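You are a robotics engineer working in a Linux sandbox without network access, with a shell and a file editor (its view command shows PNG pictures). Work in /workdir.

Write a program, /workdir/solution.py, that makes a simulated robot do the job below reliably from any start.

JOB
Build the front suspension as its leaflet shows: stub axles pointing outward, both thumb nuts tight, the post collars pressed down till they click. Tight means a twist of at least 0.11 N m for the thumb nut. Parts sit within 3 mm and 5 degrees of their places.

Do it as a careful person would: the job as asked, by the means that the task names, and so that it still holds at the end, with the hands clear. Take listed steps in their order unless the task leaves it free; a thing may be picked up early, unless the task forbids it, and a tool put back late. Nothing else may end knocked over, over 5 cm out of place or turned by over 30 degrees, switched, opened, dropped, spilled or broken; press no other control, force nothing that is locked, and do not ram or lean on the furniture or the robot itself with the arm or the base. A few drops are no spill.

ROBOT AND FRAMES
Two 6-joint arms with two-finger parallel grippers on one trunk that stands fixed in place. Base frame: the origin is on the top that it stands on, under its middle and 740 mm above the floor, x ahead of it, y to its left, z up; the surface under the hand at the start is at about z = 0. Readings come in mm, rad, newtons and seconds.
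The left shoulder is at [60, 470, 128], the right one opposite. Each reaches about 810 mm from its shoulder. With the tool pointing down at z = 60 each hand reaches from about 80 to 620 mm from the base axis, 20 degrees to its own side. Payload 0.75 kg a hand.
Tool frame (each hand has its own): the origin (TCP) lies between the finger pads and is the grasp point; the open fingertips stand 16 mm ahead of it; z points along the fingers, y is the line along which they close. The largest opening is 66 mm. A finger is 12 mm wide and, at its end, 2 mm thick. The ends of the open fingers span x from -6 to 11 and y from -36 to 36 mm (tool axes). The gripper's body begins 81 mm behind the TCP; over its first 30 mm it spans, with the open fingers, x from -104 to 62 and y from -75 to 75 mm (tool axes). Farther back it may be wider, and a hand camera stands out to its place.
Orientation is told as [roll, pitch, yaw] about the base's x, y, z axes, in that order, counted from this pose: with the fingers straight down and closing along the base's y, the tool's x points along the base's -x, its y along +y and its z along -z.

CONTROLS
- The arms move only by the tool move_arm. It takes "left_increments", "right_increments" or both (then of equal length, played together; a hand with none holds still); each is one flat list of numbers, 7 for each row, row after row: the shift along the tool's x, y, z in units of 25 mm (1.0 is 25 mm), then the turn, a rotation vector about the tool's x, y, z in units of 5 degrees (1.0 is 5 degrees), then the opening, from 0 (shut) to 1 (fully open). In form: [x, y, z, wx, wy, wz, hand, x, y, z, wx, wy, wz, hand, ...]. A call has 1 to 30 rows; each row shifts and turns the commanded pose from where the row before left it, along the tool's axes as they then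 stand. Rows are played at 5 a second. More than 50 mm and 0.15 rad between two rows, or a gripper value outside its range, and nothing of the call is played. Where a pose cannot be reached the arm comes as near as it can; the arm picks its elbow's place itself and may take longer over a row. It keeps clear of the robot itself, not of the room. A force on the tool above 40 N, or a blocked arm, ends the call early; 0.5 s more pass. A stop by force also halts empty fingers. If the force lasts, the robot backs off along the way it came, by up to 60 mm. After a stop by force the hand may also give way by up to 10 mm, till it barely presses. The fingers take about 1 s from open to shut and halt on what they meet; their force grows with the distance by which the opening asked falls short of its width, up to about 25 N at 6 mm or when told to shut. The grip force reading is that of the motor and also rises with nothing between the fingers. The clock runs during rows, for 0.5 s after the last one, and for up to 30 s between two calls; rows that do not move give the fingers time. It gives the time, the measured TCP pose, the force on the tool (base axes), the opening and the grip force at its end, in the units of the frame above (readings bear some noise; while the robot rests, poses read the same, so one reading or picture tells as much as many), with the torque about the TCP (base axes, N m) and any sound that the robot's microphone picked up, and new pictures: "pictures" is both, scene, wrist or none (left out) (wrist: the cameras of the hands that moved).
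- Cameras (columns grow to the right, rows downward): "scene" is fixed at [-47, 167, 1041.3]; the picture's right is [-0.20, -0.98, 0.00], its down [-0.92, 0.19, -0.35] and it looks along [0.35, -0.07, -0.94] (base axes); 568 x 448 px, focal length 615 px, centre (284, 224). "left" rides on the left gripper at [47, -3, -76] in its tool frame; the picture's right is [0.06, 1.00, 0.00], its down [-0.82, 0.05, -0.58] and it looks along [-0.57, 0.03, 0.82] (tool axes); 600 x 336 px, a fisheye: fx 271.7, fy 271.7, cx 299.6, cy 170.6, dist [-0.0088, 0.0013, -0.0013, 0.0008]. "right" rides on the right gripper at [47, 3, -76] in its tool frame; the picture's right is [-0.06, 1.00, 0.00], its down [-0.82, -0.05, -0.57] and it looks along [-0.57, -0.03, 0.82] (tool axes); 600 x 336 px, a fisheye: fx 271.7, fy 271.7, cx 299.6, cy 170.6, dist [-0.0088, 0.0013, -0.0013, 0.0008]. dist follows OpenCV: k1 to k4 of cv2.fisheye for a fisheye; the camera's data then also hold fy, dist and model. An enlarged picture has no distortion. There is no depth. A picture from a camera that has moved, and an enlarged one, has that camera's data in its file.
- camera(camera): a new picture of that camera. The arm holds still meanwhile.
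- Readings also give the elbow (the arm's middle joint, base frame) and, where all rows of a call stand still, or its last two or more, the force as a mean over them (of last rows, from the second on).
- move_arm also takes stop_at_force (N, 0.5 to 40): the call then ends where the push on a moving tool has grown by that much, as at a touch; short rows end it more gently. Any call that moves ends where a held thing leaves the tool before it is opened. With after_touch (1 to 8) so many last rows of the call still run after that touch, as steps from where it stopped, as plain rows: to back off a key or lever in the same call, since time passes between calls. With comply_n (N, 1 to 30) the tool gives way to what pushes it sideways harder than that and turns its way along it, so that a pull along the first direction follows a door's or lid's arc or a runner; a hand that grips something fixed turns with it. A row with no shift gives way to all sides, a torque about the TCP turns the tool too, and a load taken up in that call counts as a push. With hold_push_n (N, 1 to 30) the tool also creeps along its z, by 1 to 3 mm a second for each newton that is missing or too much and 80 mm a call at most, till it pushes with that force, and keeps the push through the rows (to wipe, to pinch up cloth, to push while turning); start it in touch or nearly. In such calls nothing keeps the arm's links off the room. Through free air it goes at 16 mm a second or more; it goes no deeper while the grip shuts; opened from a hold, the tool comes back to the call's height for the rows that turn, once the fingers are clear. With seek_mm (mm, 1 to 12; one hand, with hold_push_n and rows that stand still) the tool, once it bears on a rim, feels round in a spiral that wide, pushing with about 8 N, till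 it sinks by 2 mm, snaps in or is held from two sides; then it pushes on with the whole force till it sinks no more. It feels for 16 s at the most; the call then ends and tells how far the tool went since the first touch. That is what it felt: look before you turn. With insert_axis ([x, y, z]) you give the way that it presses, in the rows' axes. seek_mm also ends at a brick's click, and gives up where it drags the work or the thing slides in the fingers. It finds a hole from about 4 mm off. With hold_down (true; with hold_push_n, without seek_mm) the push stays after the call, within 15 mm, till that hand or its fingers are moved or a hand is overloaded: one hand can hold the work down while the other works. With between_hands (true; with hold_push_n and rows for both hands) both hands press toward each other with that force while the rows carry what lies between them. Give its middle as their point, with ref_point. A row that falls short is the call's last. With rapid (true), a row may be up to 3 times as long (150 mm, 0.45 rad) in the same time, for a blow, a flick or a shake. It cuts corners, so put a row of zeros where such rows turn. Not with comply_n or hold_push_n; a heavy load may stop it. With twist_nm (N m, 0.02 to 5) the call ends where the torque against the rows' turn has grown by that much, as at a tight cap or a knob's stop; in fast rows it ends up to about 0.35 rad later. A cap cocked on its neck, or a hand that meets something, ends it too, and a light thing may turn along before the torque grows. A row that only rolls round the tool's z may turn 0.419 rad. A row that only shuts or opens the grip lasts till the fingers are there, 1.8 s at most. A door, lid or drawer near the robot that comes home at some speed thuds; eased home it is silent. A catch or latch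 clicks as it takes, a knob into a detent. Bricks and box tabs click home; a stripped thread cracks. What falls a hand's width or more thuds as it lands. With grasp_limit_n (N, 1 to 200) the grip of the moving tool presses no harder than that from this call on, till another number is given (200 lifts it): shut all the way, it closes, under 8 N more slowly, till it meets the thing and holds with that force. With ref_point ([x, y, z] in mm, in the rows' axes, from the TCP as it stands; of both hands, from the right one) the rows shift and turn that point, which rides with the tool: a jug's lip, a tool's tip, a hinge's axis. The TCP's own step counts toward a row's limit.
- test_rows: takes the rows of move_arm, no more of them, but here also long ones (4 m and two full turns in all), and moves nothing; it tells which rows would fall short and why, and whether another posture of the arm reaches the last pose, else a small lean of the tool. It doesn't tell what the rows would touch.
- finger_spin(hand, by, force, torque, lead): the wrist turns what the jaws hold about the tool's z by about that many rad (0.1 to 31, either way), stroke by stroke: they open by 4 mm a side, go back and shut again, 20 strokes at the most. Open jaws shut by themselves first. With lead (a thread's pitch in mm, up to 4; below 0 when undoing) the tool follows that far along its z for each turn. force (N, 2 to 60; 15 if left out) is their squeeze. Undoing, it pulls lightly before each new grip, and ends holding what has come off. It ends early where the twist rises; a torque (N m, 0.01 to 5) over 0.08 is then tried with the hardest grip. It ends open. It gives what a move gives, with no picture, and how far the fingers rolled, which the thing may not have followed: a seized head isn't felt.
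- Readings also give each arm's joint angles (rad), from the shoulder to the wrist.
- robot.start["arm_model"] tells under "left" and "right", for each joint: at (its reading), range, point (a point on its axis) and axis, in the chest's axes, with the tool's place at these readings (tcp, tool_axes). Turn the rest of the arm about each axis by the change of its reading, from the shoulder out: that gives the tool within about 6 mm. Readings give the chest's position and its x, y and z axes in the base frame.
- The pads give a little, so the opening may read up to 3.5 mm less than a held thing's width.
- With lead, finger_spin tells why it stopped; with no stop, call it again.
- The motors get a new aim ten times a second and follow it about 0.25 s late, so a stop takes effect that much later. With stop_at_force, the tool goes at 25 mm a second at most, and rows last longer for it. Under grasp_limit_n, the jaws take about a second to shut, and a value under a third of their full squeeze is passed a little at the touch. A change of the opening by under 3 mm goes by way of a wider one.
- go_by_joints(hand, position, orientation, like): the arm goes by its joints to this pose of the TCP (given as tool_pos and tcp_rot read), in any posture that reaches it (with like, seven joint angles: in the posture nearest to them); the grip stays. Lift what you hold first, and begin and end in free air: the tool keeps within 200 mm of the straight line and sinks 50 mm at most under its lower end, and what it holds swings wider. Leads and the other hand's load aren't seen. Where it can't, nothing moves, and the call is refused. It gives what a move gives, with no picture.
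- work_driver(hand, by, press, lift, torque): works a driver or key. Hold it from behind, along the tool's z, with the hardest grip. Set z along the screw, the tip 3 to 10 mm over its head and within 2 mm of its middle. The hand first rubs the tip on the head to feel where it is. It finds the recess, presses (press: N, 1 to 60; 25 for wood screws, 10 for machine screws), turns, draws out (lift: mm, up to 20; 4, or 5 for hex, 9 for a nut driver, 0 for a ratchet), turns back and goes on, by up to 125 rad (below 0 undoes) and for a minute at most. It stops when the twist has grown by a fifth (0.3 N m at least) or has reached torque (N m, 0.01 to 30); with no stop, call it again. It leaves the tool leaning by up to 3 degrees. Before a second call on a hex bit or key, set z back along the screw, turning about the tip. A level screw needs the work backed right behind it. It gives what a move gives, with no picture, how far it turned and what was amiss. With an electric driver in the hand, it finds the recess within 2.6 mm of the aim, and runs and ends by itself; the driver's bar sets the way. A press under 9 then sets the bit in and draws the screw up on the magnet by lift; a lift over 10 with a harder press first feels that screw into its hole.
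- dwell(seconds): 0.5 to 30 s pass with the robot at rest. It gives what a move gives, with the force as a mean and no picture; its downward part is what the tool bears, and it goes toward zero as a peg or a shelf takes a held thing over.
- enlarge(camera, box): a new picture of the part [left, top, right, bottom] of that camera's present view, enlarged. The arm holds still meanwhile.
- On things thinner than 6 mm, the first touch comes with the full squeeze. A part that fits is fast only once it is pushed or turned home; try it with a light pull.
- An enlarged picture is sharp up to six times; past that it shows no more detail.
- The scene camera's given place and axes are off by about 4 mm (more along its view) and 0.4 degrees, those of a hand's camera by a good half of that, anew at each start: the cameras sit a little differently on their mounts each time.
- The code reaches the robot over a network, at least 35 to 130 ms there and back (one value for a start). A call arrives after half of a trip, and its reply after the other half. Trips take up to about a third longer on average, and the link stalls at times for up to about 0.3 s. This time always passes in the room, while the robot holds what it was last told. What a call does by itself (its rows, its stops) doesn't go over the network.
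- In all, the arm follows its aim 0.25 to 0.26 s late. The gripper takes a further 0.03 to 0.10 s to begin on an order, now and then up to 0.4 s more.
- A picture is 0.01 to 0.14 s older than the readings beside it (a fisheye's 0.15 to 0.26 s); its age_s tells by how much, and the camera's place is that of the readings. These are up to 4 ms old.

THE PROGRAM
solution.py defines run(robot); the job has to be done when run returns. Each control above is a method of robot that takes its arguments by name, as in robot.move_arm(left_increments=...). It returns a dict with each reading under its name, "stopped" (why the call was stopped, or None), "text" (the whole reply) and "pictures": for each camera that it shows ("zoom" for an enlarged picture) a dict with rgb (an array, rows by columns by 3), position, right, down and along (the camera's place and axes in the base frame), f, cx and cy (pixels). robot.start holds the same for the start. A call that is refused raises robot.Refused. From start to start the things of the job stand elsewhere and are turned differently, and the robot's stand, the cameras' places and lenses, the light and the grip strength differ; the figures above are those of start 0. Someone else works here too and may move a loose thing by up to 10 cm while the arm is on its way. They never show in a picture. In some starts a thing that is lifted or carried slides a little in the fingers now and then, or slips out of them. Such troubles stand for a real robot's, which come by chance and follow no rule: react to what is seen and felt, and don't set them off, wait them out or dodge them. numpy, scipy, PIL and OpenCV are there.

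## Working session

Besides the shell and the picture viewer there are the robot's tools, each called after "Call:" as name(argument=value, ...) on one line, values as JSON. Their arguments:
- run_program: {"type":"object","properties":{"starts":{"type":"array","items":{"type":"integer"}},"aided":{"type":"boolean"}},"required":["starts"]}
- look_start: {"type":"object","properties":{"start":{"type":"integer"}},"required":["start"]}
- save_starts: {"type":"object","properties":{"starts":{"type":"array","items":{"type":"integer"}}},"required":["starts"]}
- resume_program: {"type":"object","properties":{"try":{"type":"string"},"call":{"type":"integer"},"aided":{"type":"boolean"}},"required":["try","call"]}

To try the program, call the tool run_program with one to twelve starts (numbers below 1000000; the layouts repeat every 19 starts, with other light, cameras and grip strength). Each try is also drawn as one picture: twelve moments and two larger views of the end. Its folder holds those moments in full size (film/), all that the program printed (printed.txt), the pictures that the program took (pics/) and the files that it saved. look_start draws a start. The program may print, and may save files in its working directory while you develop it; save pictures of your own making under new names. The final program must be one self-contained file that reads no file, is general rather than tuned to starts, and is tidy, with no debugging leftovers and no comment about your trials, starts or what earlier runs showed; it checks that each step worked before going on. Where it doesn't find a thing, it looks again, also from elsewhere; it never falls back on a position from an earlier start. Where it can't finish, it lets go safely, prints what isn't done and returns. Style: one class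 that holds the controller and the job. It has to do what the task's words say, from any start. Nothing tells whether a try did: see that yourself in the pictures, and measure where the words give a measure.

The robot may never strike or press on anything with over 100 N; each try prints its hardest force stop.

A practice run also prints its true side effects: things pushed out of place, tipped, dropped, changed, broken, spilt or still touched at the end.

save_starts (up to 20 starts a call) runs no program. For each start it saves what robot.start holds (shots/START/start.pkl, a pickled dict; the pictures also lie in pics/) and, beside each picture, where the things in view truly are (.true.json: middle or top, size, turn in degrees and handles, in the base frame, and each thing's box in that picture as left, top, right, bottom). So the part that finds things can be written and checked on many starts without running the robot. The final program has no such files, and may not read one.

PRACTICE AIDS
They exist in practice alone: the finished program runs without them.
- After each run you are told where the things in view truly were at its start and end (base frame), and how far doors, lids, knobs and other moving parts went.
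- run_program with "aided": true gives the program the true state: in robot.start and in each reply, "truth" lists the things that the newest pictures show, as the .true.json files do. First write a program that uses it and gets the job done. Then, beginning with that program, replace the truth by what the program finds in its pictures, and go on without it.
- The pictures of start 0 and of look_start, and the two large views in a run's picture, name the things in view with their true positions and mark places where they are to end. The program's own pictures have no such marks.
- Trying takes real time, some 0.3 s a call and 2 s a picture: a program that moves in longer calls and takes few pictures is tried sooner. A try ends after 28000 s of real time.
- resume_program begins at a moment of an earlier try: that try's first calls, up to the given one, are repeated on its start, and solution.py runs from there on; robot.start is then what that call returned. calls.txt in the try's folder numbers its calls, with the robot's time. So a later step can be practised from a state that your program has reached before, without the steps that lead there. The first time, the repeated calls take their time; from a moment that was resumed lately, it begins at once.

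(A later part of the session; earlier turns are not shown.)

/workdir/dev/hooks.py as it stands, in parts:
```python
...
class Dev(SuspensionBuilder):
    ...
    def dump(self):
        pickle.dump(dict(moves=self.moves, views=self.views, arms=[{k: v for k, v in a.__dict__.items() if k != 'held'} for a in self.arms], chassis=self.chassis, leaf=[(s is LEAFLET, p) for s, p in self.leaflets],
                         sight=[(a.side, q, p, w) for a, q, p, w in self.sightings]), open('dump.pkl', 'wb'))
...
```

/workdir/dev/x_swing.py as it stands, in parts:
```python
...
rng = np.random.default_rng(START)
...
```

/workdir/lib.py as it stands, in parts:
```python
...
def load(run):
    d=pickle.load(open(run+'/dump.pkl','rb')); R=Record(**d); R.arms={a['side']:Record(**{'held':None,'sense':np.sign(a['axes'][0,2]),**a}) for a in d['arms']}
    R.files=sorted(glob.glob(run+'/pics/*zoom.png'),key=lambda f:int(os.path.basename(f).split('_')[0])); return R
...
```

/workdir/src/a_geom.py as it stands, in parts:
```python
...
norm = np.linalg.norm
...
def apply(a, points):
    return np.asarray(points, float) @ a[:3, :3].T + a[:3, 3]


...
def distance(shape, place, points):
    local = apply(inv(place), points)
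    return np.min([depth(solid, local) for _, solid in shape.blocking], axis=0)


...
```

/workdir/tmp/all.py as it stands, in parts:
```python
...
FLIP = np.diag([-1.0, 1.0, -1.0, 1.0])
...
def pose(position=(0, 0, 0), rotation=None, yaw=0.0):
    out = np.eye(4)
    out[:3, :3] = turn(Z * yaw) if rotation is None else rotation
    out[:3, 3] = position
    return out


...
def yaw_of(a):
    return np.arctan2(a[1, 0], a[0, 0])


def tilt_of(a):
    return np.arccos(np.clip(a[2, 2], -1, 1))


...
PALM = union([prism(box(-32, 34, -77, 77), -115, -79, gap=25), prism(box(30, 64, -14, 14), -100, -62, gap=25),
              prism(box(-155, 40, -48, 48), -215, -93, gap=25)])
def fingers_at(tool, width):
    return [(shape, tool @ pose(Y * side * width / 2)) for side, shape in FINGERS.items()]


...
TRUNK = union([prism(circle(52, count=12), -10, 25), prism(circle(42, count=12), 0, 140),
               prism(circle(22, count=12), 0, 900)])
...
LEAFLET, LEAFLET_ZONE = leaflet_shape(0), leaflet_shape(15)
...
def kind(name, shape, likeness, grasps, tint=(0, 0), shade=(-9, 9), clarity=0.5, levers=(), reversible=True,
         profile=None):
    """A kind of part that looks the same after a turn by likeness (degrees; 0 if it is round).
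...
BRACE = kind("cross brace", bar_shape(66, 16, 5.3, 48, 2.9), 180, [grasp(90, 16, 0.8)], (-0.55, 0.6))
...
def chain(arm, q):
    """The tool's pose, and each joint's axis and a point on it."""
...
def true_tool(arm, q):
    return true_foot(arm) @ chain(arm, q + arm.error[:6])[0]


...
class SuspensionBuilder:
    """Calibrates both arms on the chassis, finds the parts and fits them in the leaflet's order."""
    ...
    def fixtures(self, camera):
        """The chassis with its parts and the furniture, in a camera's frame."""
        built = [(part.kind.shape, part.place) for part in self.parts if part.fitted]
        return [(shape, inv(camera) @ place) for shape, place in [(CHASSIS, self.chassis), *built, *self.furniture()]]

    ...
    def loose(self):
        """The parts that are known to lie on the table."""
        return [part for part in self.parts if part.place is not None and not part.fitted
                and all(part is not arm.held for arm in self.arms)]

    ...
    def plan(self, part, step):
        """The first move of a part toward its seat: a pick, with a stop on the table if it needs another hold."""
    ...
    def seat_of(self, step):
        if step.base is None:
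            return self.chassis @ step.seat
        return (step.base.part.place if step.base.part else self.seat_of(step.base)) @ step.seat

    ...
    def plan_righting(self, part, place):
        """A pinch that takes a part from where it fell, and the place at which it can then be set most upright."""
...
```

View /workdir/runs/036_start132/film.png

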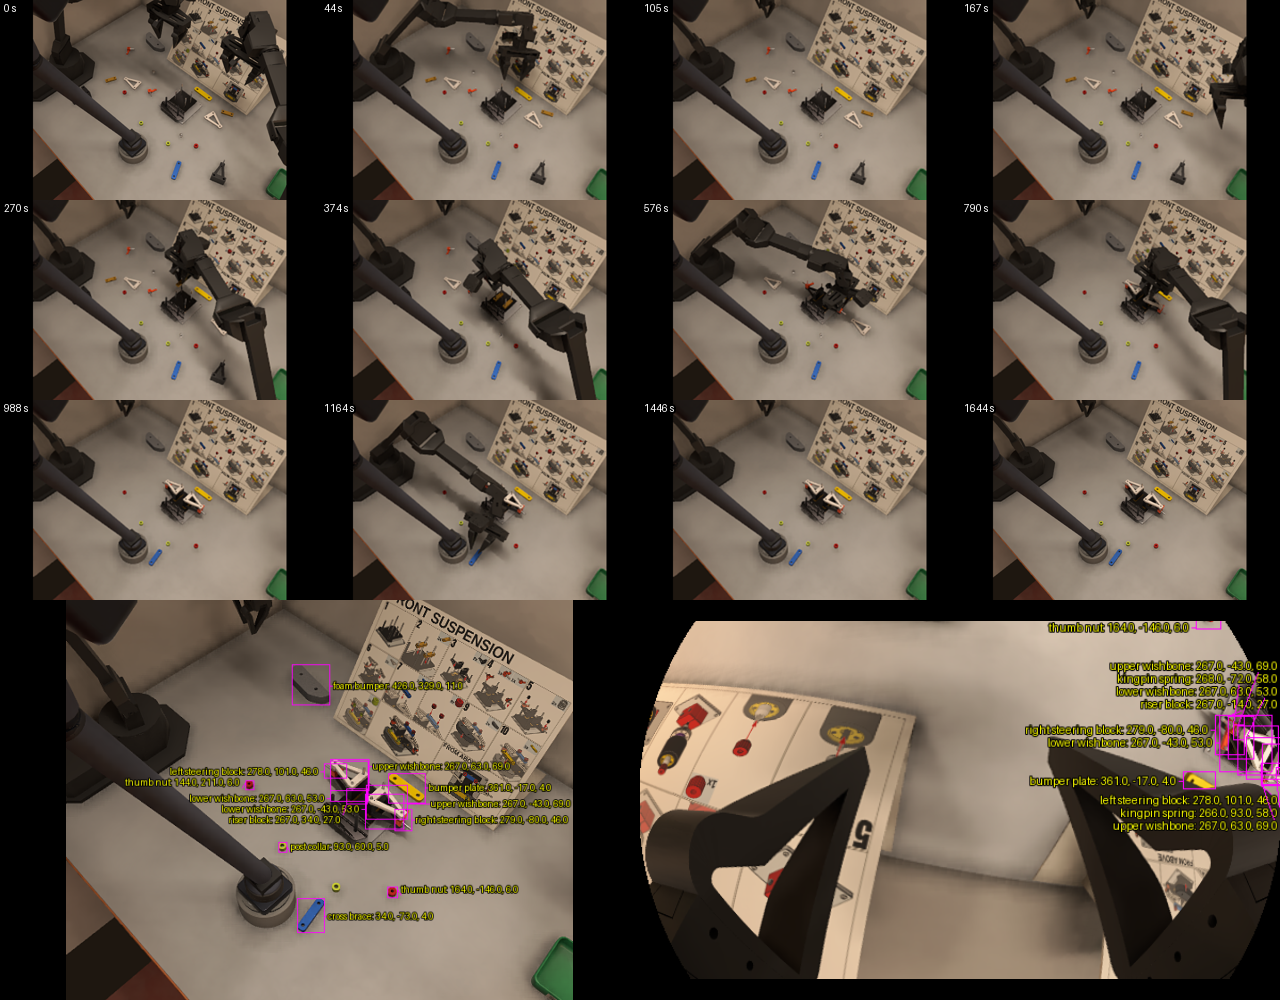

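```bash
cd /workdir && export OMP_NUM_THREADS=1 && grep -l "robot's body" runs/*/log.txt; cat > /tmp/t5.py <<'E'
import sys; sys.path.insert(0,'/workdir')
from lib import *
import re
for f in sorted(glob.glob('runs/*/log.txt')):
    t=open(f).read()
    if "robot's body" not in t: continue
    run=os.path.dirname(f)
    try: R=load(run)
    except Exception as e: print(run,e); continue
    calls=[int(m) for m in re.findall(r"c(\d+) v\d+ STOP.*robot's body",t)]
    for c in calls[:6]:
        m=[m for m in R.moves if m['n']<=c][-1]; arm=R.arms[m['side']]
        for name,q in (('end',m['q1']),('cmd',m['c1']),('goal',m['goal'])):
            if q is None: continue
            T=chain(arm,q)[0]; P=apply(T,PALM.point); r=norm(P[:,:2],axis=1); k=r.argmin()
            F=np.concatenate([apply(p,s.corners) for s,p in fingers_at(T,27)]); rf=norm(F[:,:2],axis=1); j=rf.argmin()
            Tt=true_tool(arm,q)
            print(run[5:],c,name,T[:3,3].round(),'palm r %.0f'%r[k],P[k].round(),PALM.point[k].round(),'fing r %.0f z %.0f'%(rf[j],F[j,2]),'room %.1f'%distance(TRUNK,np.eye(4),apply(Tt,PALM.point)).min(), (Tt-T)[:3,3].round())
E
python /tmp/t5.py; sed -n 1,261p src/a_geom.py
```

```text
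runs/022_start50/log.txt
runs/036_start122/log.txt
runs/036_start132/log.txt
022_start50 358 end [131. -15.  39.] palm r 26 [ 24.  11. 124.] [  -7.   77. -115.] fing r 67 z 89 room -14.0 [-3. -1. -0.]
022_start50 358 cmd [131. -15.  39.] palm r 26 [ 24.  11. 124.] [  -7.   77. -115.] fing r 67 z 89 room -14.0 [-3. -1. -0.]
022_start50 358 goal [128. -11.  33.] palm r 26 [ 22.  13. 119.] [  -7.   77. -115.] fing r 66 z 84 room -15.3 [-3. -1. -0.]
022_start50 360 end [131. -15.  38.] palm r 26 [ 24.  11. 122.] [  -7.   77. -115.] fing r 67 z 88 room -13.9 [-3. -1. -0.]
022_start50 360 cmd [131. -15.  38.] palm r 26 [ 24.  11. 122.] [  -7.   77. -115.] fing r 67 z 88 room -13.9 [-3. -1. -0.]
022_start50 360 goal [128. -11.  17.] palm r 26 [ 22.  13. 102.] [  -7.   77. -115.] fing r 66 z 68 room -15.7 [-3. -1. -0.]
036_start122 567 end [ 66.  66. 109.] palm r 43 [ 24. -36. 205.] [-102.   48.  -93.] fing r 74 z 153 room 23.9 [ 3. -5. -0.]
036_start122 567 cmd [ 66.  66. 109.] palm r 43 [ 24. -36. 205.] [-102.   48.  -93.] fing r 74 z 153 room 24.3 [ 3. -5. -0.]
036_start122 567 goal [64. 69. 62.] palm r 41 [ 22. -34. 158.] [-102.   48.  -93.] fing r 74 z 106 room 15.0 [ 2. -5. -0.]
036_start122 571 end [ 68.  66. 100.] palm r 45 [ 27. -35. 198.] [-102.   48.  -93.] fing r 76 z 145 room 24.9 [ 3. -5. -0.]
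036_start122 571 cmd [ 68.  66. 101.] palm r 45 [ 27. -35. 198.] [-102.   48.  -93.] fing r 76 z 145 room 24.9 [ 3. -5. -0.]
036_start122 571 goal [64. 70. 31.] palm r 44 [ 26. -35. 126.] [-102.   48.  -93.] fing r 76 z 75 room 4.1 [ 1. -5. -0.]
036_start132 458 end [ 47. -60.  64.] palm r 25 [  1. -25. 222.] [-132.  -48.  -93.] fing r 57 z 54 room 7.5 [ -0. -10.   3.]
036_start132 458 cmd [ 47. -60.  64.] palm r 25 [  1. -25. 222.] [-132.  -48.  -93.] fing r 57 z 54 room 7.5 [ -0. -10.   3.]
036_start132 458 goal [ 47. -61.  58.] palm r 26 [  2. -25. 217.] [-132.  -48.  -93.] fing r 57 z 49 room 8.2 [ -0. -10.   3.]
036_start132 462 end [ 46. -59.  56.] palm r 25 [  1. -25. 215.] [-132.  -48.  -93.] fing r 55 z 47 room 7.6 [ -0. -10.   3.]
036_start132 462 cmd [ 47. -60.  60.] palm r 25 [  1. -25. 219.] [-132.  -48.  -93.] fing r 56 z 51 room 7.5 [ -0. -10.   3.]
036_start132 462 goal [ 47. -62.  27.] palm r 26 [  3. -26. 186.] [-132.  -48.  -93.] fing r 58 z 18 room 9.5 [  0. -10.   2.]
036_start132 479 end [ 47. -59.  64.] palm r 26 [  1. -25. 223.] [-132.  -48.  -93.] fing r 56 z 55 room 8.0 [ -0. -10.   3.]
036_start132 479 cmd [ 47. -59.  64.] palm r 26 [  1. -25. 223.] [-132.  -48.  -93.] fing r 56 z 55 room 8.0 [ -0. -10.   3.]
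036_start132 479 goal [ 46. -60.  58.] palm r 25 [  2. -25. 217.] [-132.  -48.  -93.] fing r 57 z 49 room 8.0 [ -0. -10.   3.]
036_start132 483 end [ 47. -59.  58.] palm r 26 [  1. -26. 217.] [-132.  -48.  -93.] fing r 56 z 49 room 8.3 [ -0. -10.   3.]
036_start132 483 cmd [ 46. -60.  62.] palm r 26 [  1. -26. 221.] [-132.  -48.  -93.] fing r 56 z 53 room 8.0 [ -0. -10.   3.]
036_start132 483 goal [ 47. -61.  27.] palm r 26 [  3. -26. 186.] [-132.  -48.  -93.] fing r 58 z 18 room 9.2 [  0. -10.   2.]
036_start132 500 end [ 47. -60.  64.] palm r 25 [  1. -25. 223.] [-132.  -48.  -93.] fing r 56 z 55 room 7.9 [ -0. -10.   3.]
036_start132 500 cmd [ 47. -60.  64.] palm r 25 [  1. -25. 223.] [-132.  -48.  -93.] fing r 56 z 55 room 7.9 [ -0. -10.   3.]
036_start132 500 goal [ 47. -61.  58.] palm r 26 [  2. -26. 217.] [-132.  -48.  -93.] fing r 57 z 49 room 8.5 [ -0. -10.   3.]
036_start132 504 end [ 46. -59.  57.] palm r 26 [  1. -26. 217.] [-132.  -48.  -93.] fing r 55 z 48 room 8.2 [ -0. -10.   3.]
036_start132 504 cmd [ 46. -60.  61.] palm r 26 [  1. -26. 220.] [-132.  -48.  -93.] fing r 56 z 52 room 7.9 [ -0. -10.   3.]
036_start132 504 goal [ 47. -62.  27.] palm r 26 [  3. -26. 186.] [-132.  -48.  -93.] fing r 58 z 18 room 9.5 [  0. -10.   2.]
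"""Builds the front suspension of the leaflet with two soft arms, guided by the hand cameras."""
import re
from contextlib import suppress
from itertools import product
from types import SimpleNamespace as Record

import cv2
import numpy as np
from scipy.spatial.transform import Rotation

X, Y, Z = np.eye(3)
DOWN = np.diag([-1.0, 1.0, -1.0])
FLIP = np.diag([-1.0, 1.0, -1.0, 1.0])
norm = np.linalg.norm
rad = np.radians


# ---------------------------------------------------------------- poses (mm and rad, 4 x 4 matrices)

def turn(vector):
    return cv2.Rodrigues(np.asarray(vector, float))[0]


def turn_of(matrix):
    axis = np.array([matrix[2, 1] - matrix[1, 2], matrix[0, 2] - matrix[2, 0], matrix[1, 0] - matrix[0, 1]]) / 2
    sine, cosine = np.sqrt(axis @ axis), (matrix[0, 0] + matrix[1, 1] + matrix[2, 2] - 1) / 2
    if cosine < -0.9:
        return Rotation.from_matrix(matrix[:3, :3]).as_rotvec()
    return axis * np.arctan2(sine, cosine) / sine if sine > 1e-9 else axis


def pose(position=(0, 0, 0), rotation=None, yaw=0.0):
    out = np.eye(4)
    out[:3, :3] = turn(Z * yaw) if rotation is None else rotation
    out[:3, 3] = position
    return out


def inv(a):
    return pose(-a[:3, :3].T @ a[:3, 3], a[:3, :3].T)


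def apply(a, points):
    return np.asarray(points, float) @ a[:3, :3].T + a[:3, 3]


def twist(six):
    return pose(six[:3], turn(six[3:]))


def twist_of(a):
    return np.concatenate([a[:3, 3], turn_of(a)])


def shifted(a, by):
    return pose(a[:3, 3] + by, a[:3, :3])


def turned(a, by, about):
    """The pose turned by a rotation vector about a point, both in the outer frame."""
    rotation = turn(by)
    return pose(about - rotation @ about, rotation) @ a


def adjoint(a):
    """Carries a twist from the frame of the pose into the outer frame."""
    x, y, z = a[:3, 3]
    out = np.zeros((6, 6))
    out[:3, :3] = out[3:, 3:] = a[:3, :3]
    out[:3, 3:] = np.array([[0, -z, y], [z, 0, -x], [-y, x, 0]]) @ a[:3, :3]
    return out


def yaw_of(a):
    return np.arctan2(a[1, 0], a[0, 0])


def tilt_of(a):
    return np.arccos(np.clip(a[2, 2], -1, 1))


def upright(a, height=0.0):
    return pose((a[0, 3], a[1, 3], height), yaw=yaw_of(a))


def wrap(angle):
    return (angle + np.pi) % (2 * np.pi) - np.pi


def unit(v):
    return v / np.maximum(norm(v, axis=-1, keepdims=True), 1e-12)


def spread(*sigmas):
    """Information matrix of a pose from its six standard deviations (mm, then degrees)."""
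    return np.diag(1 / np.r_[sigmas[:3], rad(sigmas[3:])] ** 2)


# ---------------------------------------------------------------- outlines, solids and shapes

def circle(radius, x=0.0, y=0.0, count=24):
    a = np.arange(count) * 2 * np.pi / count
    return np.c_[x + radius * np.cos(a), y + radius * np.sin(a)]


def rounded(corners, radii, steps=4):
    """The counter-clockwise polygon with its corners rounded."""
    corners = np.asarray(corners, float)
    out = []
    for k, radius in enumerate(np.broadcast_to(radii, len(corners))):
        a, b = unit(corners[k] - corners[k - 1]), unit(corners[(k + 1) % len(corners)] - corners[k])
        if radius == 0:
            out.append(corners[k])
            continue
        bend = np.arccos(a @ b)
        middle = corners[k] + unit(b - a) * radius / np.cos(bend / 2)
        angles = np.arctan2(-a[0], a[1]) + np.linspace(0, bend, steps + 1)
        out += list(middle + radius * np.c_[np.cos(angles), np.sin(angles)])
    return np.array(out)


def box(x0, x1, y0, y1, radius=0.0):
    return rounded([(x0, y0), (x1, y0), (x1, y1), (x0, y1)], radius)


def strip(a, b, width):
    a, b = np.array(a, float), np.array(b, float)
    side = unit(b - a)[::-1] * [1, -1] * width / 2
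    return np.array([a + side, b + side, b - side, a - side])


def inset(outline, by):
    after = unit(np.roll(outline, -1, 0) - outline)[:, ::-1] * [-1, 1]
    before = np.roll(after, 1, 0)
    return outline + by * (after + before) / (1 + (after * before).sum(1))[:, None]


def loft(levels, holes=(), frame=None, gap=1.5, weight=1.0, blocks=True):
    """A convex solid through outlines at rising heights, with sample points on its edges."""
    rings = np.array([np.c_[outline, np.full(len(outline), z)] for outline, z in levels])
    along = np.roll(rings, -1, 1) - rings
    faces = unit(np.cross(along[:-1] + along[1:], rings[1:] - rings[:-1]))
    count = rings.shape[1]
    bands = np.concatenate([np.tile(-Z, (1, count, 1)), faces, np.tile(Z, (1, count, 1))])
    lines = [(rings, along, bands[:-1], bands[1:], gap * 0.6),
             (rings[:-1], rings[1:] - rings[:-1], np.roll(faces, 1, 1), faces, gap)]
    for x, y, radius, z in holes:
        ring = np.c_[circle(radius * 1.006, x, y), np.full(24, z)]
        run = np.roll(ring, -1, 0) - ring
        lines.append((ring, run, np.tile(Z, (24, 1)), unit(np.cross(Z, run)), 0.0))
    samples = []
    for *parts, step in lines:
        start, run, first, second = (p.reshape(-1, 3) for p in parts)
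        length = norm(run, axis=1)
        pieces = np.maximum(1, np.round(length / (step or 9))).astype(int)
        k = np.repeat(np.arange(len(start)), pieces)
        part = (np.concatenate([np.arange(n) for n in pieces]) + 0.5) / pieces[k]
        share = np.minimum(1, length[k] / pieces[k] / (step or 0.6))
        samples.append((start[k] + run[k] * part[:, None], unit(run[k]), first[k], second[k], share * weight))
    point, tangent, first, second, share = (np.concatenate(a) for a in zip(*samples))
    frame = np.eye(4) if frame is None else frame
    rotation = frame[:3, :3].T
    normals = np.r_[faces.reshape(-1, 3), [-Z, Z]] @ rotation
    anchors = apply(frame, np.r_[rings[:-1].reshape(-1, 3), rings[0, :1], rings[-1, :1]])
    corners = apply(frame, rings.reshape(-1, 3))
    return Record(point=apply(frame, point), tangent=tangent @ rotation, first=first @ rotation,
                  second=second @ rotation, weight=share, normals=normals, offsets=(normals * anchors).sum(1),
                  corners=corners, low=corners.min(0), high=corners.max(0), blocks=blocks,
                  holes={(x, y, 0.0) for x, y, *_ in holes})


def prism(outline, z0, z1, bevel=0.0, holes=(), **more):
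    """An upright prism with bevelled rims; holes are (x, y, radius), with a chamfer at the top."""
    inner = inset(outline, bevel)
    levels = [(inner, z0), (outline, z0 + bevel), (outline, z1 - bevel), (inner, z1)] if bevel \
        else [(outline, z0), (outline, z1)]
    return loft(levels, [(x, y, radius + out, z1 - 0.4 + out) for x, y, radius in holes for out in (0, 0.4)], **more)


def pin(x, y, radius, z0, z1, taper, rise, **more):
    return loft([(circle(radius, x, y), z0), (circle(radius, x, y), z1 - rise), (circle(radius - taper, x, y), z1)],
                **more)


def depth(solid, points):
    """Signed distance from the solid's nearest face plane: below zero inside."""
    return (points @ solid.normals.T - solid.offsets).max(1)


def shadowed(solid, points, eye, margin):
    """Which of the points the eye cannot see for this solid."""
    ray = eye - points
    ray[np.abs(ray) < 1e-9] = 1e-9
    a, b = (solid.low - margin - points) / ray, (solid.high + margin - points) / ray
    near = np.flatnonzero(np.maximum(np.minimum(a, b).max(1), 0) < np.maximum(a, b).min(1))
    out = np.zeros(len(points), bool)
    if len(near):
        rate = ray[near] @ solid.normals.T
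        rate[np.abs(rate) < 1e-9] = 1e-9
        reach = (solid.offsets + margin - points[near] @ solid.normals.T) / rate
        out[near] = np.where(rate < 0, reach, 0).max(1).clip(0) < np.where(rate > 0, reach, 1).min(1)
    return out


def union(solids, margin=0.25):
    """A rigid shape of solids, with those edge samples that lie on its surface."""
    owner = np.concatenate([np.full(len(s.point), k) for k, s in enumerate(solids)])
    points = np.concatenate([s.point for s in solids])
    keep = np.concatenate([s.weight for s in solids]) > 0
    blocking = [(k, s) for k, s in enumerate(solids) if s.blocks]
    for k, solid in blocking:
        keep &= (owner == k) | (depth(solid, points) > 0.08)
    shape = Record(blocking=blocking, owner=owner[keep], margin=margin,
                   corners=np.concatenate([s.corners for s in solids]),
                   holes=np.array([hole for s in solids for hole in s.holes]))
    for name in ("point", "tangent", "first", "second", "weight"):
        setattr(shape, name, np.concatenate([getattr(s, name) for s in solids])[keep])
    shape.crease = (shape.first * shape.second).sum(1) < np.cos(rad(28))
    shape.middle = (shape.corners.min(0) + shape.corners.max(0)) / 2
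    shape.radius = norm(shape.corners - shape.middle, axis=1).max()
    rim = shape.crease & (shape.second[:, 2] > 0.99) | (shape.first[:, 2] > 0.99) & shape.crease
    shape.top = shape.point[rim] + np.cross(Z, shape.tangent[rim]) * np.where(shape.first[rim, 2:] > 0.99, -1.2, 1.2)
    shape.cloud = points[np.unique(np.round(points / 3), axis=0, return_index=True)[1]]
    return shape


def hidden_by(shape, place, points, margin=0.0):
    """Which of the points a shape at this place hides from an eye at the origin."""
    back = inv(place)
    local = apply(back, points)
    return np.any([shadowed(solid, local, back[:3, 3], shape.margin + margin) for _, solid in shape.blocking], axis=0)


def distance(shape, place, points):
    local = apply(inv(place), points)
    return np.min([depth(solid, local) for _, solid in shape.blocking], axis=0)


def lowest(shapes):
    return min(apply(place, shape.corners)[:, 2].min() for shape, place in shapes)


def with_columns(points):
    """The points, and columns down to the table from the highest of them: what a hand has to come down past."""
    points = points[np.argsort(-points[:, 2])]
    tops = points[np.unique(np.round(points[:, :2] / 3), axis=0, return_index=True)[1]]
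    below = np.concatenate([tops - Z * drop for drop in range(7, 95, 7)])
    return np.r_[points, below[below[:, 2] > 0]]


def edges_of(shape, eye):
    """The indices of the edge samples that an eye sees, and which of them lie on a contour."""
    ray = eye - shape.point
    first, second = (ray * shape.first).sum(1) > 0, (ray * shape.second).sum(1) > 0
    seen = np.flatnonzero((first ^ second) | (first & shape.crease))
    if len(shape.blocking) > 1:
        points, owner = shape.point[seen], shape.owner[seen]
        seen = seen[~np.any([shadowed(s, points, eye, 0.02) & (owner != k) for k, s in shape.blocking], axis=0)]
    return seen, (first ^ second)[seen]
```

```bash
cd /workdir && export OMP_NUM_THREADS=1 && grep -l "test_rows" -r dev old runs/*/calls.txt 2>/dev/null | head; grep -n "robot's body" -B3 -A8 runs/036_start122/log.txt | cut -c1-230 | head -60; cat > /tmp/t6.py <<'E'
import sys; sys.path.insert(0,'/workdir')
from lib import *
import time
START=pickle.load(open('shots/0/start.pkl','rb'))
def builder(run):
    R=load(run); B=SuspensionBuilder(Record(start=START)); B.arms=list(R.arms.values()); B.chassis=R.chassis; B.leaflets=[(LEAFLET if s else LEAFLET_ZONE,p) for s,p in R.leaf]
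    B.note=lambda *a:None; return R,B
if __name__=='__main__':
    R,B=builder('runs/036_start132')
    v=R.views[-1]
    for p,(n,pl,f) in zip(B.parts,R.views[100]['parts']): p.place,p.fitted=pl,f
    for s,p in zip(B.steps,B.parts): s.part=p if p.fitted else None
    part=[p for p in B.parts if p.kind is BRACE][0]
    place=[pl for n,pl,f in R.views[101]['parts'] if n=='cross brace'][0]
    print(place[:3,3],np.degrees(yaw_of(place)))
    part.place=None; t=time.time()
    m=B.plan_righting(part,place); print(time.time()-t)
    print(m.arm.side,m.cost,m.hold.width,m.tool[:3,3],np.degrees(tilt_of(m.tool@FLIP)),m.aside)
    F=np.concatenate([apply(p,s.corners) for s,p in fingers_at(m.tool,m.hold.width+8)]); rf=norm(F[:,:2],axis=1); print(F[rf.argmin()],rf.min())
E
python /tmp/t6.py
```

```text
176- 991 143 c565 v103 check cross brace 0.55 378.83 [-0.07  0.34  0.58 -0.62  0.19  0.09] [0.55 0.54] 0.54
177- 991 143 c565 v103 SAVED
178- 991 143 c565 v103 plan thumb nut [66.   64.28  0.  ] left 1.79 0.00 None
179:1001 144 c567 v103 STOP move_arm None ["left hand out of reach, approached as far as the arm can: row 23 (row 23: the arm would meet the robot's body; short by 25.0 mm and 0.0 rad)"]
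180-1003 144 c570 v104 inspect thumb nut 0.33 [ 1.16 -0.05 -0.35] [-0.37 -0.85 -0.27  0.02 -0.01  1.94]
181:1004 144 c571 v104 STOP move_arm None ["left hand out of reach, approached as far as the arm can: row 2 (row 2: the arm would meet the robot's body; short by 7.0 mm and 0.0 rad)"]
182-1005 144 c572 v104 grasp 26.30 [  0.99   5.95 -81.42  -0.74  -0.79   1.04] 0.20
183-1005 144 c572 v104 LOST LookupError('the fingers have not closed on the thumb nut') [70.56 61.54 99.92]
184-1015 147 c578 v105 surveyed; missing []
185-1015 149 c578 v105 plan thumb nut [65.69 65.15  0.  ] right 1.12 8.00 None
186-1028 149 c582 v106 inspect thumb nut 0.37 [ 1.51 -0.1  -1.  ] [-0.17  0.15 -0.03 -0.04  0.14  0.9 ]
187-1042 149 c592 v106 grasp 14.80 [-0.48 -0.58 -0.34 -0.01  0.02  0.02] 26.50
188-1045 150 c595 v107 grip thumb nut 0.35 108.40 [-0.41 -0.12  0.89  0.01  1.84 -0.04] 14.80 0.35 0.34
189-1052 150 c598 v108 chassis 0.75 545.23 [0.   0.04 0.5  0.01 0.04 0.01]
[ 38.   -72.64   0.  ] -170.15805764741611
2.3058178424835205
left 5.635787983313334 16.0 [ 49.86 -70.58  19.57] 45.0 [0. 0. 5.]
[ 58.86 -31.47  66.24] 66.74502974354175
```

View /workdir/runs/036_start132/film/09_1164s.png

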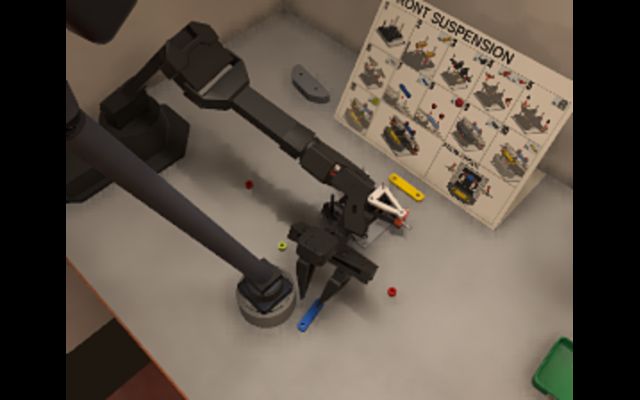

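```bash
cd /workdir && export OMP_NUM_THREADS=1 && cat > /tmp/mc.py <<'E'
import sys; sys.path.insert(0,'/workdir')
import lib
from lib import *
import time
START=pickle.load(open('shots/0/start.pkl','rb'))
def restore(f):
    self=SuspensionBuilder(Record(start=START)); self.note=lambda *a:None
    d = pickle.load(open(f, 'rb'))
    self.arms = [Record(**{'sense': np.sign(a['axes'][0, 2]), **a, 'held': None}) for a in d['arms']]
    self.chassis = d['chassis']
    self.leaflets = [(LEAFLET if s else LEAFLET_ZONE, p) for s, p in d.get('leaf', [])]; self.strays = d['strays']
    for p, e in zip(self.parts, d['parts']): p.__dict__.update(e); p.failures=[]
    for s, k in zip(self.steps, d['steps']): s.part = None if k is None else self.parts[k]
    self.active = None if d['active'] is None else self.arms[d['active']]
    return self
def sample(f,rng):
    B=restore(f); step=next((s for s in B.steps if s.part is None),None)
    if step is None: return
    seat=B.seat_of(step)[:3,3]
    L=sorted((p for p in B.loose() if p.kind is step.kind),key=lambda p:norm(p.place[:3,3]-seat))
    if not L: return
    part=L[0]; old=part.place; part.place=None
    for k in range(30):
        a=rng.uniform(0,6.283); place=pose(apply(old,part.kind.middle)+rng.uniform(50,100)*np.array([np.cos(a),np.sin(a),0]),yaw=rng.uniform(0,6.283))@pose(-part.kind.middle)
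        pts=apply(place,part.kind.shape.cloud)
        shapes=B.fixtures(np.eye(4))+[(p.kind.shape,p.place) for p in B.loose()]
        if min(distance(s,p,pts).min() for s,p in shapes)>6 and abs(pts[:,1]).max()<540 and pts[:,0].min()>-70: return B,step,part,place
if __name__=='__main__':
    seed=int(sys.argv[1]); rng=np.random.default_rng(seed)
    files=sorted(glob.glob('runs/033_*/st/*.pkl')+glob.glob('runs/029_*/st/*.pkl')+glob.glob('runs/036_*/st/*.pkl'))
    t0=time.time(); out=[]
    while time.time()-t0<float(sys.argv[2]):
        f=files[rng.integers(len(files))]
        try: s=sample(f,rng)
        except Exception as e: continue
        if not s: continue
        B,step,part,place=s; part.place=place
        m=B.plan(part,step); how='plan'
        if m is None:
            part.place=None; m=B.plan_righting(part,place); how='pinch' if m else 'none'
        tr=99
        if m: 
            hand=np.concatenate([apply(m.tool,PALM.point)]+[apply(p,s.corners) for s,p in fingers_at(m.tool,m.hold.width+m.hold.slack)])
            tr=distance(TRUNK,np.eye(4),hand).min()
        out.append((f,part.kind.name,place,how,m and m.cost,tr))
    pickle.dump(out,open('/tmp/mc%d.pkl'%seed,'wb'))
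    print(len(out),{h:sum(o[3]==h for o in out) for h in ('plan','pinch','none')},'near trunk',sum(o[5]<12 for o in out))
    for o in out:
        if o[3]!='plan' or o[5]<12: print(o[0][5:],o[1],o[2][:2,3].round(),round(np.degrees(yaw_of(o[2]))),o[3],o[4],round(o[5]))
E
python /tmp/mc.py 1 150 > /tmp/mc1.txt & python /tmp/mc.py 2 150 > /tmp/mc2.txt; wait; cat /tmp/mc1.txt /tmp/mc2.txt
```

```text
300 {'plan': 292, 'pinch': 6, 'none': 2} near trunk 21
033_start106/st/488.pkl cross brace [ 71. -23.] -83 pinch 4.607369791237627 4
029_start72/st/1153.pkl post collar [340. -69.] 114 pinch 7.0572815699375075 199
036_start136/st/924.pkl post collar [241. -27.] 83 pinch 7.087230416536279 10
029_start60/st/170.pkl lower wishbone [   7. -142.] 103 plan 1.6755160819145605 11
029_start66/st/215.pkl right steering block [306. 102.] 114 none None 99
033_start109/st/863.pkl post collar [176. 112.] -153 plan 1.7881393432617188e-07 10
033_start112/st/630.pkl thumb nut [ 93. -16.] 13 plan 1.7848002763264823 2
036_start136/st/305.pkl kingpin spring [ 137. -130.] 127 plan 0.0 8
029_start75/st/469.pkl cross brace [  -4. -167.] 99 plan 1.675516081914558 11
036_start122/st/1000.pkl post collar [146. 146.] 133 plan 8.940696716308594e-08 7
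036_start125/st/439.pkl cross brace [ 81. -27.] 126 plan 1.6755160819145556 9
029_start75/st/872.pkl post collar [ 61. -32.] 27 plan 3.2952418646434407 1
036_start122/st/1026.pkl post collar [71.  1.] 40 plan 1.2040688452884907 6
033_start100/st/1043.pkl post collar [221.   5.] -10 pinch 5.919738640164543 39
036_start126/st/434.pkl cross brace [ 602. -204.] 169 none None 99
029_start75/st/839.pkl post collar [108.   4.] 78 plan 0.0 12
036_start135/st/687.pkl thumb nut [89. 13.] -106 plan 2.7387211217547436 2
036_start131/st/612.pkl thumb nut [98. -3.] 43 plan 0.8377580409572762 8
036_start133/st/924.pkl post collar [206.  55.] -142 plan 8.940696716308594e-08 11
033_start107/st/189.pkl lower wishbone [ 55. -69.] 158 plan 1.755972742066978 9
029_start62/st/805.pkl post collar [ 95. -93.] 59 plan 0.0 8
033_start112/st/293.pkl kingpin spring [ 554. -165.] 125 pinch 6.745712508618049 414
029_start60/st/110.pkl riser block [ 18. 124.] -168 plan 0.8377580409572953 7
029_start65/st/179.pkl riser block [  71. -167.] 80 plan 1.264405455326821e-07 11
029_start59/st/186.pkl lower wishbone [ 93. -59.] -99 plan 4.22068279826544 6
036_start125/st/487.pkl thumb nut [121. 139.] -119 plan 0.0 8
036_start132/st/410.pkl upper wishbone [283. -98.] -65 pinch 5.7197130555392715 195
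295 {'plan': 291, 'pinch': 3, 'none': 1} near trunk 17
036_start135/st/687.pkl thumb nut [86. 35.] 82 plan 0.222251312256315 6
029_start66/st/393.pkl thumb nut [ 57. -66.] -33 plan 2.837890650599871 2
029_start74/st/807.pkl post collar [153.  41.] 93 plan 0.0 7
033_start101/st/284.pkl left steering block [224. 469.] -59 pinch 8.647528466359658 295
033_start100/st/1072.pkl post collar [229. -18.] 51 pinch 8.204973937966015 4
029_start75/st/339.pkl kingpin spring [188.   5.] -138 none None 99
033_start107/st/525.pkl thumb nut [100. -25.] -57 plan 1.2861079975293062 4
033_start116/st/182.pkl lower wishbone [  55. -152.] -106 plan 0.0 6
033_start106/st/874.pkl bumper plate [123.  15.] -57 plan 0.8377580409572762 11
033_start111/st/1063.pkl post collar [100. -44.] -64 plan 0.0 10
033_start106/st/901.pkl post collar [289. 242.] -146 pinch 6.305487521504298 260
029_start65/st/1158.pkl post collar [ 40. -72.] 69 plan 2.2985611546767157 5
036_start122/st/216.pkl lower wishbone [ 10. 202.] -119 plan 8.940696716308594e-08 6
029_start65/st/381.pkl kingpin spring [ 69. -83.] 48 plan 0.13537562740520093 10
029_start75/st/469.pkl cross brace [-25. -97.] 150 plan 2.908153918591349 5
036_start136/st/94.pkl riser block [  27. -123.] -66 plan 0.8377580409572762 8
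033_start116/st/118.pkl riser block [90. 10.] -130 plan 1.7520606810358448 6
033_start115/st/183.pkl lower wishbone [ 64. -35.] -128 plan 4.493453613192822 3
036_start136/st/185.pkl lower wishbone [ 77. -48.] 142 plan 0.9378394484585546 2
029_start73/st/160.pkl lower wishbone [  50. -115.] 176 plan 0.9285857958895809 11
```

```bash
cd /workdir && export OMP_NUM_THREADS=1 && grep -n "STOP" -B12 -A12 runs/036_start133/log.txt | cut -c1-230 | head -70; cat runs/036_start133/printed.txt; cat sheet.py
```

```text
193- 988 125 c575 v100 stroke [ 0.02 -0.07  8.14] 4.18 14.80 0.08 False
194- 994 125 c579 v100 pinch [0.06 0.21 7.07] 14.80 33.20
195-1005 125 c582 v100 stroke [-0.22  0.    6.37] 4.19 14.80 0.08 False
196-1013 125 c586 v100 pinch [-0.3  -0.95  9.45] 14.40 32.70
197-1022 125 c589 v100 stroke [1.05 0.37 8.84] 4.18 14.40 0.08 False
198-1030 125 c594 v100 pinch [0.   0.03 8.06] 14.80 33.10
199-1039 125 c597 v100 stroke [-0.09  0.02  7.46] 4.18 14.80 0.08 False
200-1044 125 c600 v100 pinch [-0.3  -0.17  8.65] 14.80 32.20
201-1054 125 c603 v100 stroke [0.52 0.12 7.95] 4.18 14.80 0.08 False
202-1058 125 c606 v100 pinch [-0.39 -0.3   8.65] 14.80 32.80
203-1068 125 c609 v100 stroke [0.61 0.2  7.96] 4.18 14.40 0.08 False
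204-1073 125 c612 v100 pinch [0.01 0.04 9.45] 14.80 33.10
205:1076 125 c614 v100 STOP move_arm stopped in row 5 (left hand): the torque grew by the amount asked; the commanded pose is now the measured one []
206-1078 125 c616 v100 stroke [0.01 0.02 9.25] 0.48 14.80 0.08 True
207-1084 125 c621 v100 pinch [0.43 1.77 7.24] 14.80 33.50
208:1087 125 c623 v100 STOP move_arm stopped in row 3 (left hand): the torque grew by the amount asked; the commanded pose is now the measured one []
209-1088 125 c625 v100 stroke [0.52 1.78 7.35] 0.08 14.80 0.14 True
210-1092 125 c628 v100 pinch [0.81 2.42 7.25] 14.80 32.90
211:1094 125 c630 v100 STOP move_arm stopped in row 3 (left hand): the torque grew by the amount asked; the commanded pose is now the measured one []
212-1096 125 c632 v100 stroke [1.1  2.51 7.35] 0.06 14.80 0.14 True
213-1100 125 c636 v100 pinch [0.48 0.91 7.76] 14.80 32.70
214:1104 125 c638 v100 STOP move_arm stopped in row 6 (left hand): the torque grew by the amount asked; the commanded pose is now the measured one []
215-1106 125 c640 v100 stroke [0.68 0.91 7.77] 0.18 14.80 0.14 True
216-1109 126 c643 v100 pinch [0.45 1.   7.67] 14.80 32.40
217:1113 126 c645 v100 STOP move_arm stopped in row 7 (left hand): the torque grew by the amount asked; the commanded pose is now the measured one []
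218-1115 126 c647 v100 stroke [0.74 1.49 7.88] 0.20 14.80 0.14 True
219-1120 126 c652 v101 check thumb nut 0.45 142.24 [ 0.02 -0.17  0.02 -0.03 -0.13 -0.12] [0.44 0.44] 0.45
220-1120 126 c652 v101 SAVED
221-1120 126 c652 v101 plan thumb nut [218.19  -0.43   0.  ] left 0.00 0.00 None
222-1126 127 c655 v102 inspect thumb nut 0.37 [ 1.44 -0.11 -0.91] [ 0.85 -1.32  0.16  0.01  0.06  6.77]
223-1131 127 c658 v102 grasp 14.80 [-0.11  0.19  0.8  -0.08  0.16 -0.19] 33.10
224-1134 127 c661 v103 grip thumb nut 0.33 111.80 [ 0.34 -0.01  0.2   0.32  2.05  0.02] 14.80 0.33 0.24
225-1139 128 c664 v104 chassis 0.77 241.01 [-0.05  0.07  0.11 -0.03  0.   -0.01]
226-1142 128 c667 v105 grip thumb nut 0.33 111.80 [ 0.12 -0.03 -0.3   0.36 -0.    0.02] 14.80 0.33 0.25
227-1145 128 c669 v105 engage 0 0 [ 0.22 -0.    2.61  0.22 -0.    2.61]
228-1147 128 c670 v105 sink 5 [-0.46 -0.02 -5.97 -0.46 -0.02 -5.97] [2.35, -1.89, 4.19]
229-1148 128 c671 v105 sink 2 [-0.46 -0.02  0.53 -0.46 -0.02  0.53] [0.89, -1.29, 8.48]
--
240-1231 129 c707 v107 stroke [-0.12  0.01  8.02] 4.19 14.80 0.08 False
241-1238 129 c711 v107 pinch [-0.2  -0.42  7.62] 14.40 33.30
242-1246 129 c714 v107 stroke [0.57 0.09 6.9 ] 4.18 14.40 0.08 False
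243-1253 129 c718 v107 pinch [0.3  0.34 9.31] 14.80 32.60
244-1264 129 c721 v107 stroke [-0.5  -0.08  8.61] 4.19 14.80 0.08 False
245-1270 129 c725 v107 pinch [ 0.01 -0.2   8.71] 14.80 33.00
246-1279 129 c728 v107 stroke [ 0.08 -0.02  8.09] 4.19 14.80 0.08 False
247-1287 129 c733 v107 pinch [ 0.06 -0.05  7.03] 14.80 32.90
248-1296 129 c736 v107 stroke [0.15 0.25 6.43] 4.18 14.80 0.08 False
249-1302 129 c740 v107 pinch [0.3  0.77 8.21] 14.80 32.70
250-1311 129 c743 v107 stroke [-0.79 -0.11  7.61] 4.19 14.80 0.08 False
251-1318 129 c747 v107 pinch [-0.12 -0.4   7.03] 14.80 33.60
252:1321 129 c749 v107 STOP move_arm stopped in row 5 (left hand): the torque grew by the amount asked; the commanded pose is now the measured one []
253-1323 129 c751 v107 stroke [-0.34 -0.28  6.93] 0.57 14.80 0.08 True
254-1327 130 c755 v107 pinch [0.45 1.14 7.82] 14.80 32.70
255:1331 130 c757 v107 STOP move_arm stopped in row 6 (left hand): the torque grew by the amount asked; the commanded pose is now the measured one []
256-1333 130 c759 v107 stroke [0.67 1.   7.72] 0.18 14.80 0.14 True
257-1336 130 c762 v107 pinch [0.57 1.21 7.62] 14.80 32.30
258:1340 130 c764 v107 STOP move_arm stopped in row 6 (left hand): the torque grew by the amount asked; the commanded pose is now the measured one []
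259-1342 130 c766 v107 stroke [1.07 2.13 7.71] 0.17 14.80 0.14 True
260-1346 130 c770 v107 pinch [0.38 0.61 8.92] 14.80 32.80
261:1351 130 c772 v107 STOP move_arm stopped in row 7 (left hand): the torque grew by the amount asked; the commanded pose is now the measured one []
262-1353 130 c774 v107 stroke [0.17 0.09 9.03] 0.22 14.80 0.14 True
263-1358 130 c779 v107 pinch [0.68 1.64 8.91] 14.80 33.20
264:1363 130 c781 v107 STOP move_arm stopped in row 8 (left hand): the torque grew by the amount asked; the commanded pose is now the measured one []
265-1365 130 c783 v107 stroke [0.81 1.23 9.  ] 0.25 14.80 0.14 True
266-1370 130 c788 v108 check thumb nut 0.48 142.90 [-0.06 -0.42  0.52 -0.29  0.01 -0.39] [0.48 0.48] 0.48
267-1370 130 c788 v108 SAVED
268-1370 130 c788 v108 plan foam bumper [365.   456.53   0.  ] left 0.81 0.00 None
269-1382 131 c792 v109 inspect foam bumper 0.66 [-0.01  0.03 -0.21] [-0.46 -0.25  0.5  -0.05  0.04  0.03]
270-1388 131 c796 v109 grasp 41.00 [ 0.29  0.08  0.13 -0.09 -0.07  0.19] 33.10
271-1391 132 c799 v110 grip foam bumper 0.59 307.99 [ 0.72 -0.02  3.29  0.25  0.34 -0.12] 41.00 0.59 0.62
The front suspension is built.
wall 2813 cpu 203
import sys, glob, cv2, numpy as np, os
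run, lo, hi, out = sys.argv[1], int(sys.argv[2]), int(sys.argv[3]), sys.argv[4]
S = int(sys.argv[5]) if len(sys.argv) > 5 else 220
fs = [f for f in sorted(glob.glob(run + '/pics/*_zoom.png'), key=lambda f: int(os.path.basename(f).split('_')[0])) if lo <= int(os.path.basename(f).split('_')[0]) <= hi]
n = 1540 // S; tiles = []
for f in fs:
    t = cv2.resize(cv2.imread(f), (S, S), interpolation=cv2.INTER_AREA)
    cv2.putText(t, os.path.basename(f).split('_')[0], (3, 16), 0, 0.55, (0, 255, 255), 2); tiles.append(t)
while len(tiles) % n: tiles.append(np.zeros((S, S, 3), np.uint8))
cv2.imwrite(out, np.vstack([np.hstack(tiles[i:i + n]) for i in range(0, len(tiles), n)]))
```

```bash
cd /workdir && export OMP_NUM_THREADS=1 && grep -n "STOP.*force" -B22 -A12 runs/036_start133/log.txt | grep -v "torque grew" | cut -c1-250 | tail -45; cat > /tmp/t7.py <<'E'
import sys; sys.path.insert(0,'/tmp')
from t6 import *
import re
run='runs/036_start133'; R,B=builder(run)
c=int(re.findall(r"c(\d+) v\d+ STOP.*force",open(run+'/log.txt').read())[0])
print('chassis',B.chassis[:2,3],np.degrees(yaw_of(B.chassis)),'leaflets',[p[:2,3] for s,p in B.leaflets])
for m in R.moves:
    if c-14<=m['n']<=c+6:
        arm=R.arms[m['side']]; f=lambda q:true_tool(arm,q)
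        print(m['n'],m['side'],f(m['q0'])[:3,3],'->',f(m['q1'])[:3,3],'goal',None if m['goal'] is None else f(m['goal'])[:3,3],'z',f(m['q1'])[:3,2],'x',f(m['q1'])[:3,0],m['F'],m['held'],m['o'])
E
python /tmp/t7.py
```

```text
272-1394 132 c802 v111 grip foam bumper 0.63 311.87 [-0.19  0.07  0.38  0.06 -0.32  0.07] 41.00 0.63 0.64
273-1396 132 c803 v111 put [364.67 457.41   0.22]
274-1401 132 c806 v111 plan foam bumper [364.67 457.41   0.  ] left 0.80 0.00 None
275-1404 133 c809 v112 inspect foam bumper 0.66 [-0.02  0.03 -0.2 ] [ 0.41 -0.1   0.42 -0.02  0.04 -0.03]
276-1417 133 c818 v112 grasp 41.00 [-0.68  0.46 -0.37 -0.31 -0.07 -0.1 ] 33.00
277-1420 133 c821 v113 grip foam bumper 0.64 312.92 [ 0.21  0.06 -0.79  0.22  0.15  0.08] 41.00 0.64 0.65
278-1427 133 c824 v114 chassis 0.75 149.80 [ 0.08  0.06  0.24  0.02 -0.05  0.11]
279-1430 134 c827 v115 grip foam bumper 0.65 312.60 [ 0.1  -0.01 -0.16 -0.15  0.24 -0.02] 41.00 0.65 0.66
280-1438 134 c832 v115 engage 0 0 [ 0.09 -0.44  2.53  0.33 -0.43  2.33]
281-1439 134 c833 v115 sink 5 [ 0.03  0.54 -5.81 -0.05  0.53 -5.69] [-0.76, 1.23, 2.27]
282-1444 134 c834 v115 sink 2 [-0.11  0.29  0.07 -0.23  0.28  0.04] [1.94, -2.11, 13.67]
283-1450 135 c839 v116 check foam bumper 0.61 377.15 [-0.2   0.42 -0.08 -0.54 -0.   -0.02] [0.61 0.61] 0.61
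284-1450 135 c839 v116 SAVED
285-1450 135 c839 v116 STAGE bumper plate [  17.42 -135.59] -50.89
286-1461 136 c843 v117 inspect bumper plate 0.64 [ 0.16 -1.01 -0.2 ] [ 0.72  0.02  0.22 -0.02  0.17  0.11]
287-1467 136 c847 v117 grasp 19.40 [-0.38 -0.85  0.34  0.03 -0.15  0.11] 33.20
288-1470 136 c850 v118 grip bumper plate 0.62 384.24 [-0.02 -0.26 -0.24 -0.09  0.49  0.14] 19.40 0.62 0.62
289-1491 137 c858 v118 plan bumper plate [392.44 -20.67   0.  ] left 2.25 8.00 None
290-1509 138 c863 v119 inspect bumper plate 0.67 [ 0.11 -0.9   0.03] [-0.17 -1.11  0.6   0.01 -0.08 -0.13]
291-1514 138 c866 v119 grasp 19.40 [-0.16 -5.44  0.1  -0.02  0.16 -0.31] 33.60
292-1514 139 c866 v119 aside (np.float64(0.6), array([18.,  0.,  5.])) 5.48
293-1521 140 c871 v120 grip bumper plate 0.69 384.85 [-0.12  0.   -0.6   0.07  0.26  0.06] 19.40 0.69 0.69
294:1525 141 c872 v120 STOP move_arm stopped in row 8 (left hand): the force on the tool passed its limit at 40 N (the readings are from after the stop); the commanded pose is now the measured one []
295-1534 141 c877 v121 chassis 0.71 168.22 [-0.2  -0.02 -0.28 -0.1   0.08  0.12]
296-1537 141 c880 v122 grip bumper plate 0.19 377.84 [-2.1   0.11  3.53  0.13  5.   -1.8 ] 19.40 0.15 0.19
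297-1545 141 c885 v122 engage 0 0 [-0.31 -2.4   3.55 -0.19 -2.4   4.01]
298-1547 141 c886 v122 sink 5 [ 0.42 -0.48 -3.2   0.13 -0.48 -3.03] [3.37, -13.91, 5.83]
299-1548 141 c887 v122 sink 8 [ 0.33 -0.26 -4.66  0.17 -0.26 -4.56] [3.69, -12.35, 6.54]
300-1552 142 c888 v122 sink 2 [-0.19 -0.27  0.59  0.04 -0.26  0.84] [3.18, -11.87, 6.35]
301-1558 142 c893 v123 check bumper plate 0.53 461.60 [-0.3   0.18  0.92  0.52  0.12 -0.78] [0.53 0.53] 0.42
302-1558 142 c893 v123 SAVED
303-1558 143 c893 v123 plan post collar [237.03 132.36   0.  ] left 0.00 0.00 None
304-1565 143 c896 v124 inspect post collar 0.74 [-0.09 -1.27 -0.16] [ 0.12 -1.73  0.44 -0.01 -0.08 -0.58]
305-1578 143 c905 v124 grasp 13.70 [ 0.33 -0.79  0.1   0.16  0.08  0.31] 33.00
306-1581 143 c908 v125 grip post collar 0.67 151.20 [ 0.47  0.   -0.37  0.1  -0.17  0.01] 13.70 0.67 0.62
chassis [371.25 116.41] 0.8729854829967173 leaflets [array([496.92, 133.07]), array([ 501.98, -510.56])]
858 right [391.11 -19.21  18.29] -> [390.32 -20.19  82.16] goal [391.11 -19.21  86.09] z [-0.01 -0.   -1.  ] x [ 0.64 -0.77 -0.01] [-2.4, -2.3, -5.5] False {'speed': 12, 'rest': 3}
859 right [390.32 -20.19  82.16] -> [ 340.69 -391.52  208.48] goal [ 340. -390.  200.] z [ 0.02  0.01 -1.  ] x [-0.95 -0.3  -0.02] [8.2, 3.3, 4.0] False {'rest': 0}
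860 left [334.43 392.29 205.56] -> [378.12  -1.38  57.15] goal [378.23  -0.49  59.33] z [ 0.09 -0.1  -0.99] x [ 0.64 -0.76  0.13] [-9.1, 14.3, -0.6] False {'rest': 3}
864 left [378.23  -1.68  57.25] -> [389.98 -17.15  27.31] goal [390.35 -16.45  28.33] z [ 0.09 -0.11 -0.99] x [ 0.64 -0.76  0.14] [-10.6, 16.7, -0.8] False {'speed': 15, 'rest': 2}
865 left [389.98 -17.15  27.31] -> [390.23 -16.43  17.1 ] goal [390.35 -16.45  17.13] z [ 0.09 -0.11 -0.99] x [ 0.63 -0.76  0.14] [1.6, -3.2, 4.1] False {'speed': 6, 'rest': 2, 'free': False}
867 left [394.45 -12.87  17.01] -> [388.95 -14.06  17.72] goal [390.35 -16.45  22.13] z [ 0.08 -0.1  -0.99] x [ 0.64 -0.76  0.13] [-8.9, 15.2, -2.0] True {'speed': 6, 'rest': 1, 'free': False}
868 left [388.95 -14.06  17.72] -> [407.6  -14.42  20.8 ] goal [408.35 -16.45  22.13] z [ 0.08 -0.1  -0.99] x [ 0.64 -0.76  0.13] [-12.8, 16.1, -1.6] True {'speed': 6, 'rest': 1, 'free': False}
869 left [407.6  -14.42  20.8 ] -> [407.9  -14.52  21.  ] goal None z [ 0.08 -0.1  -0.99] x [ 0.64 -0.76  0.13] [-10.6, 15.6, -1.7] True {'speed': 12, 'rest': 3}
872 left [408.   -14.51  21.  ] -> [390.69   9.25  54.29] goal [309.47 100.97 106.48] z [ 0.06 -0.03 -1.  ] x [ 0.96 -0.27  0.07] [0.3, -0.4, 5.2] True {'rest': 3}
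874 left [390.69   9.25  54.29] -> [309.04 100.2  111.97] goal [309.47 100.97 106.48] z [-0.    0.13 -0.99] x [-0.02  0.99  0.13] [3.4, -4.7, 15.5] True {'rest': 3}
878 left [309.03 100.3  111.97] -> [308.43 106.28 106.04] goal [309.2  110.92 102.29] z [ 0.01  0.11 -0.99] x [-0.01  0.99  0.11] [7.3, -17.6, 4.0] True {'speed': 8, 'rest': 2}
```

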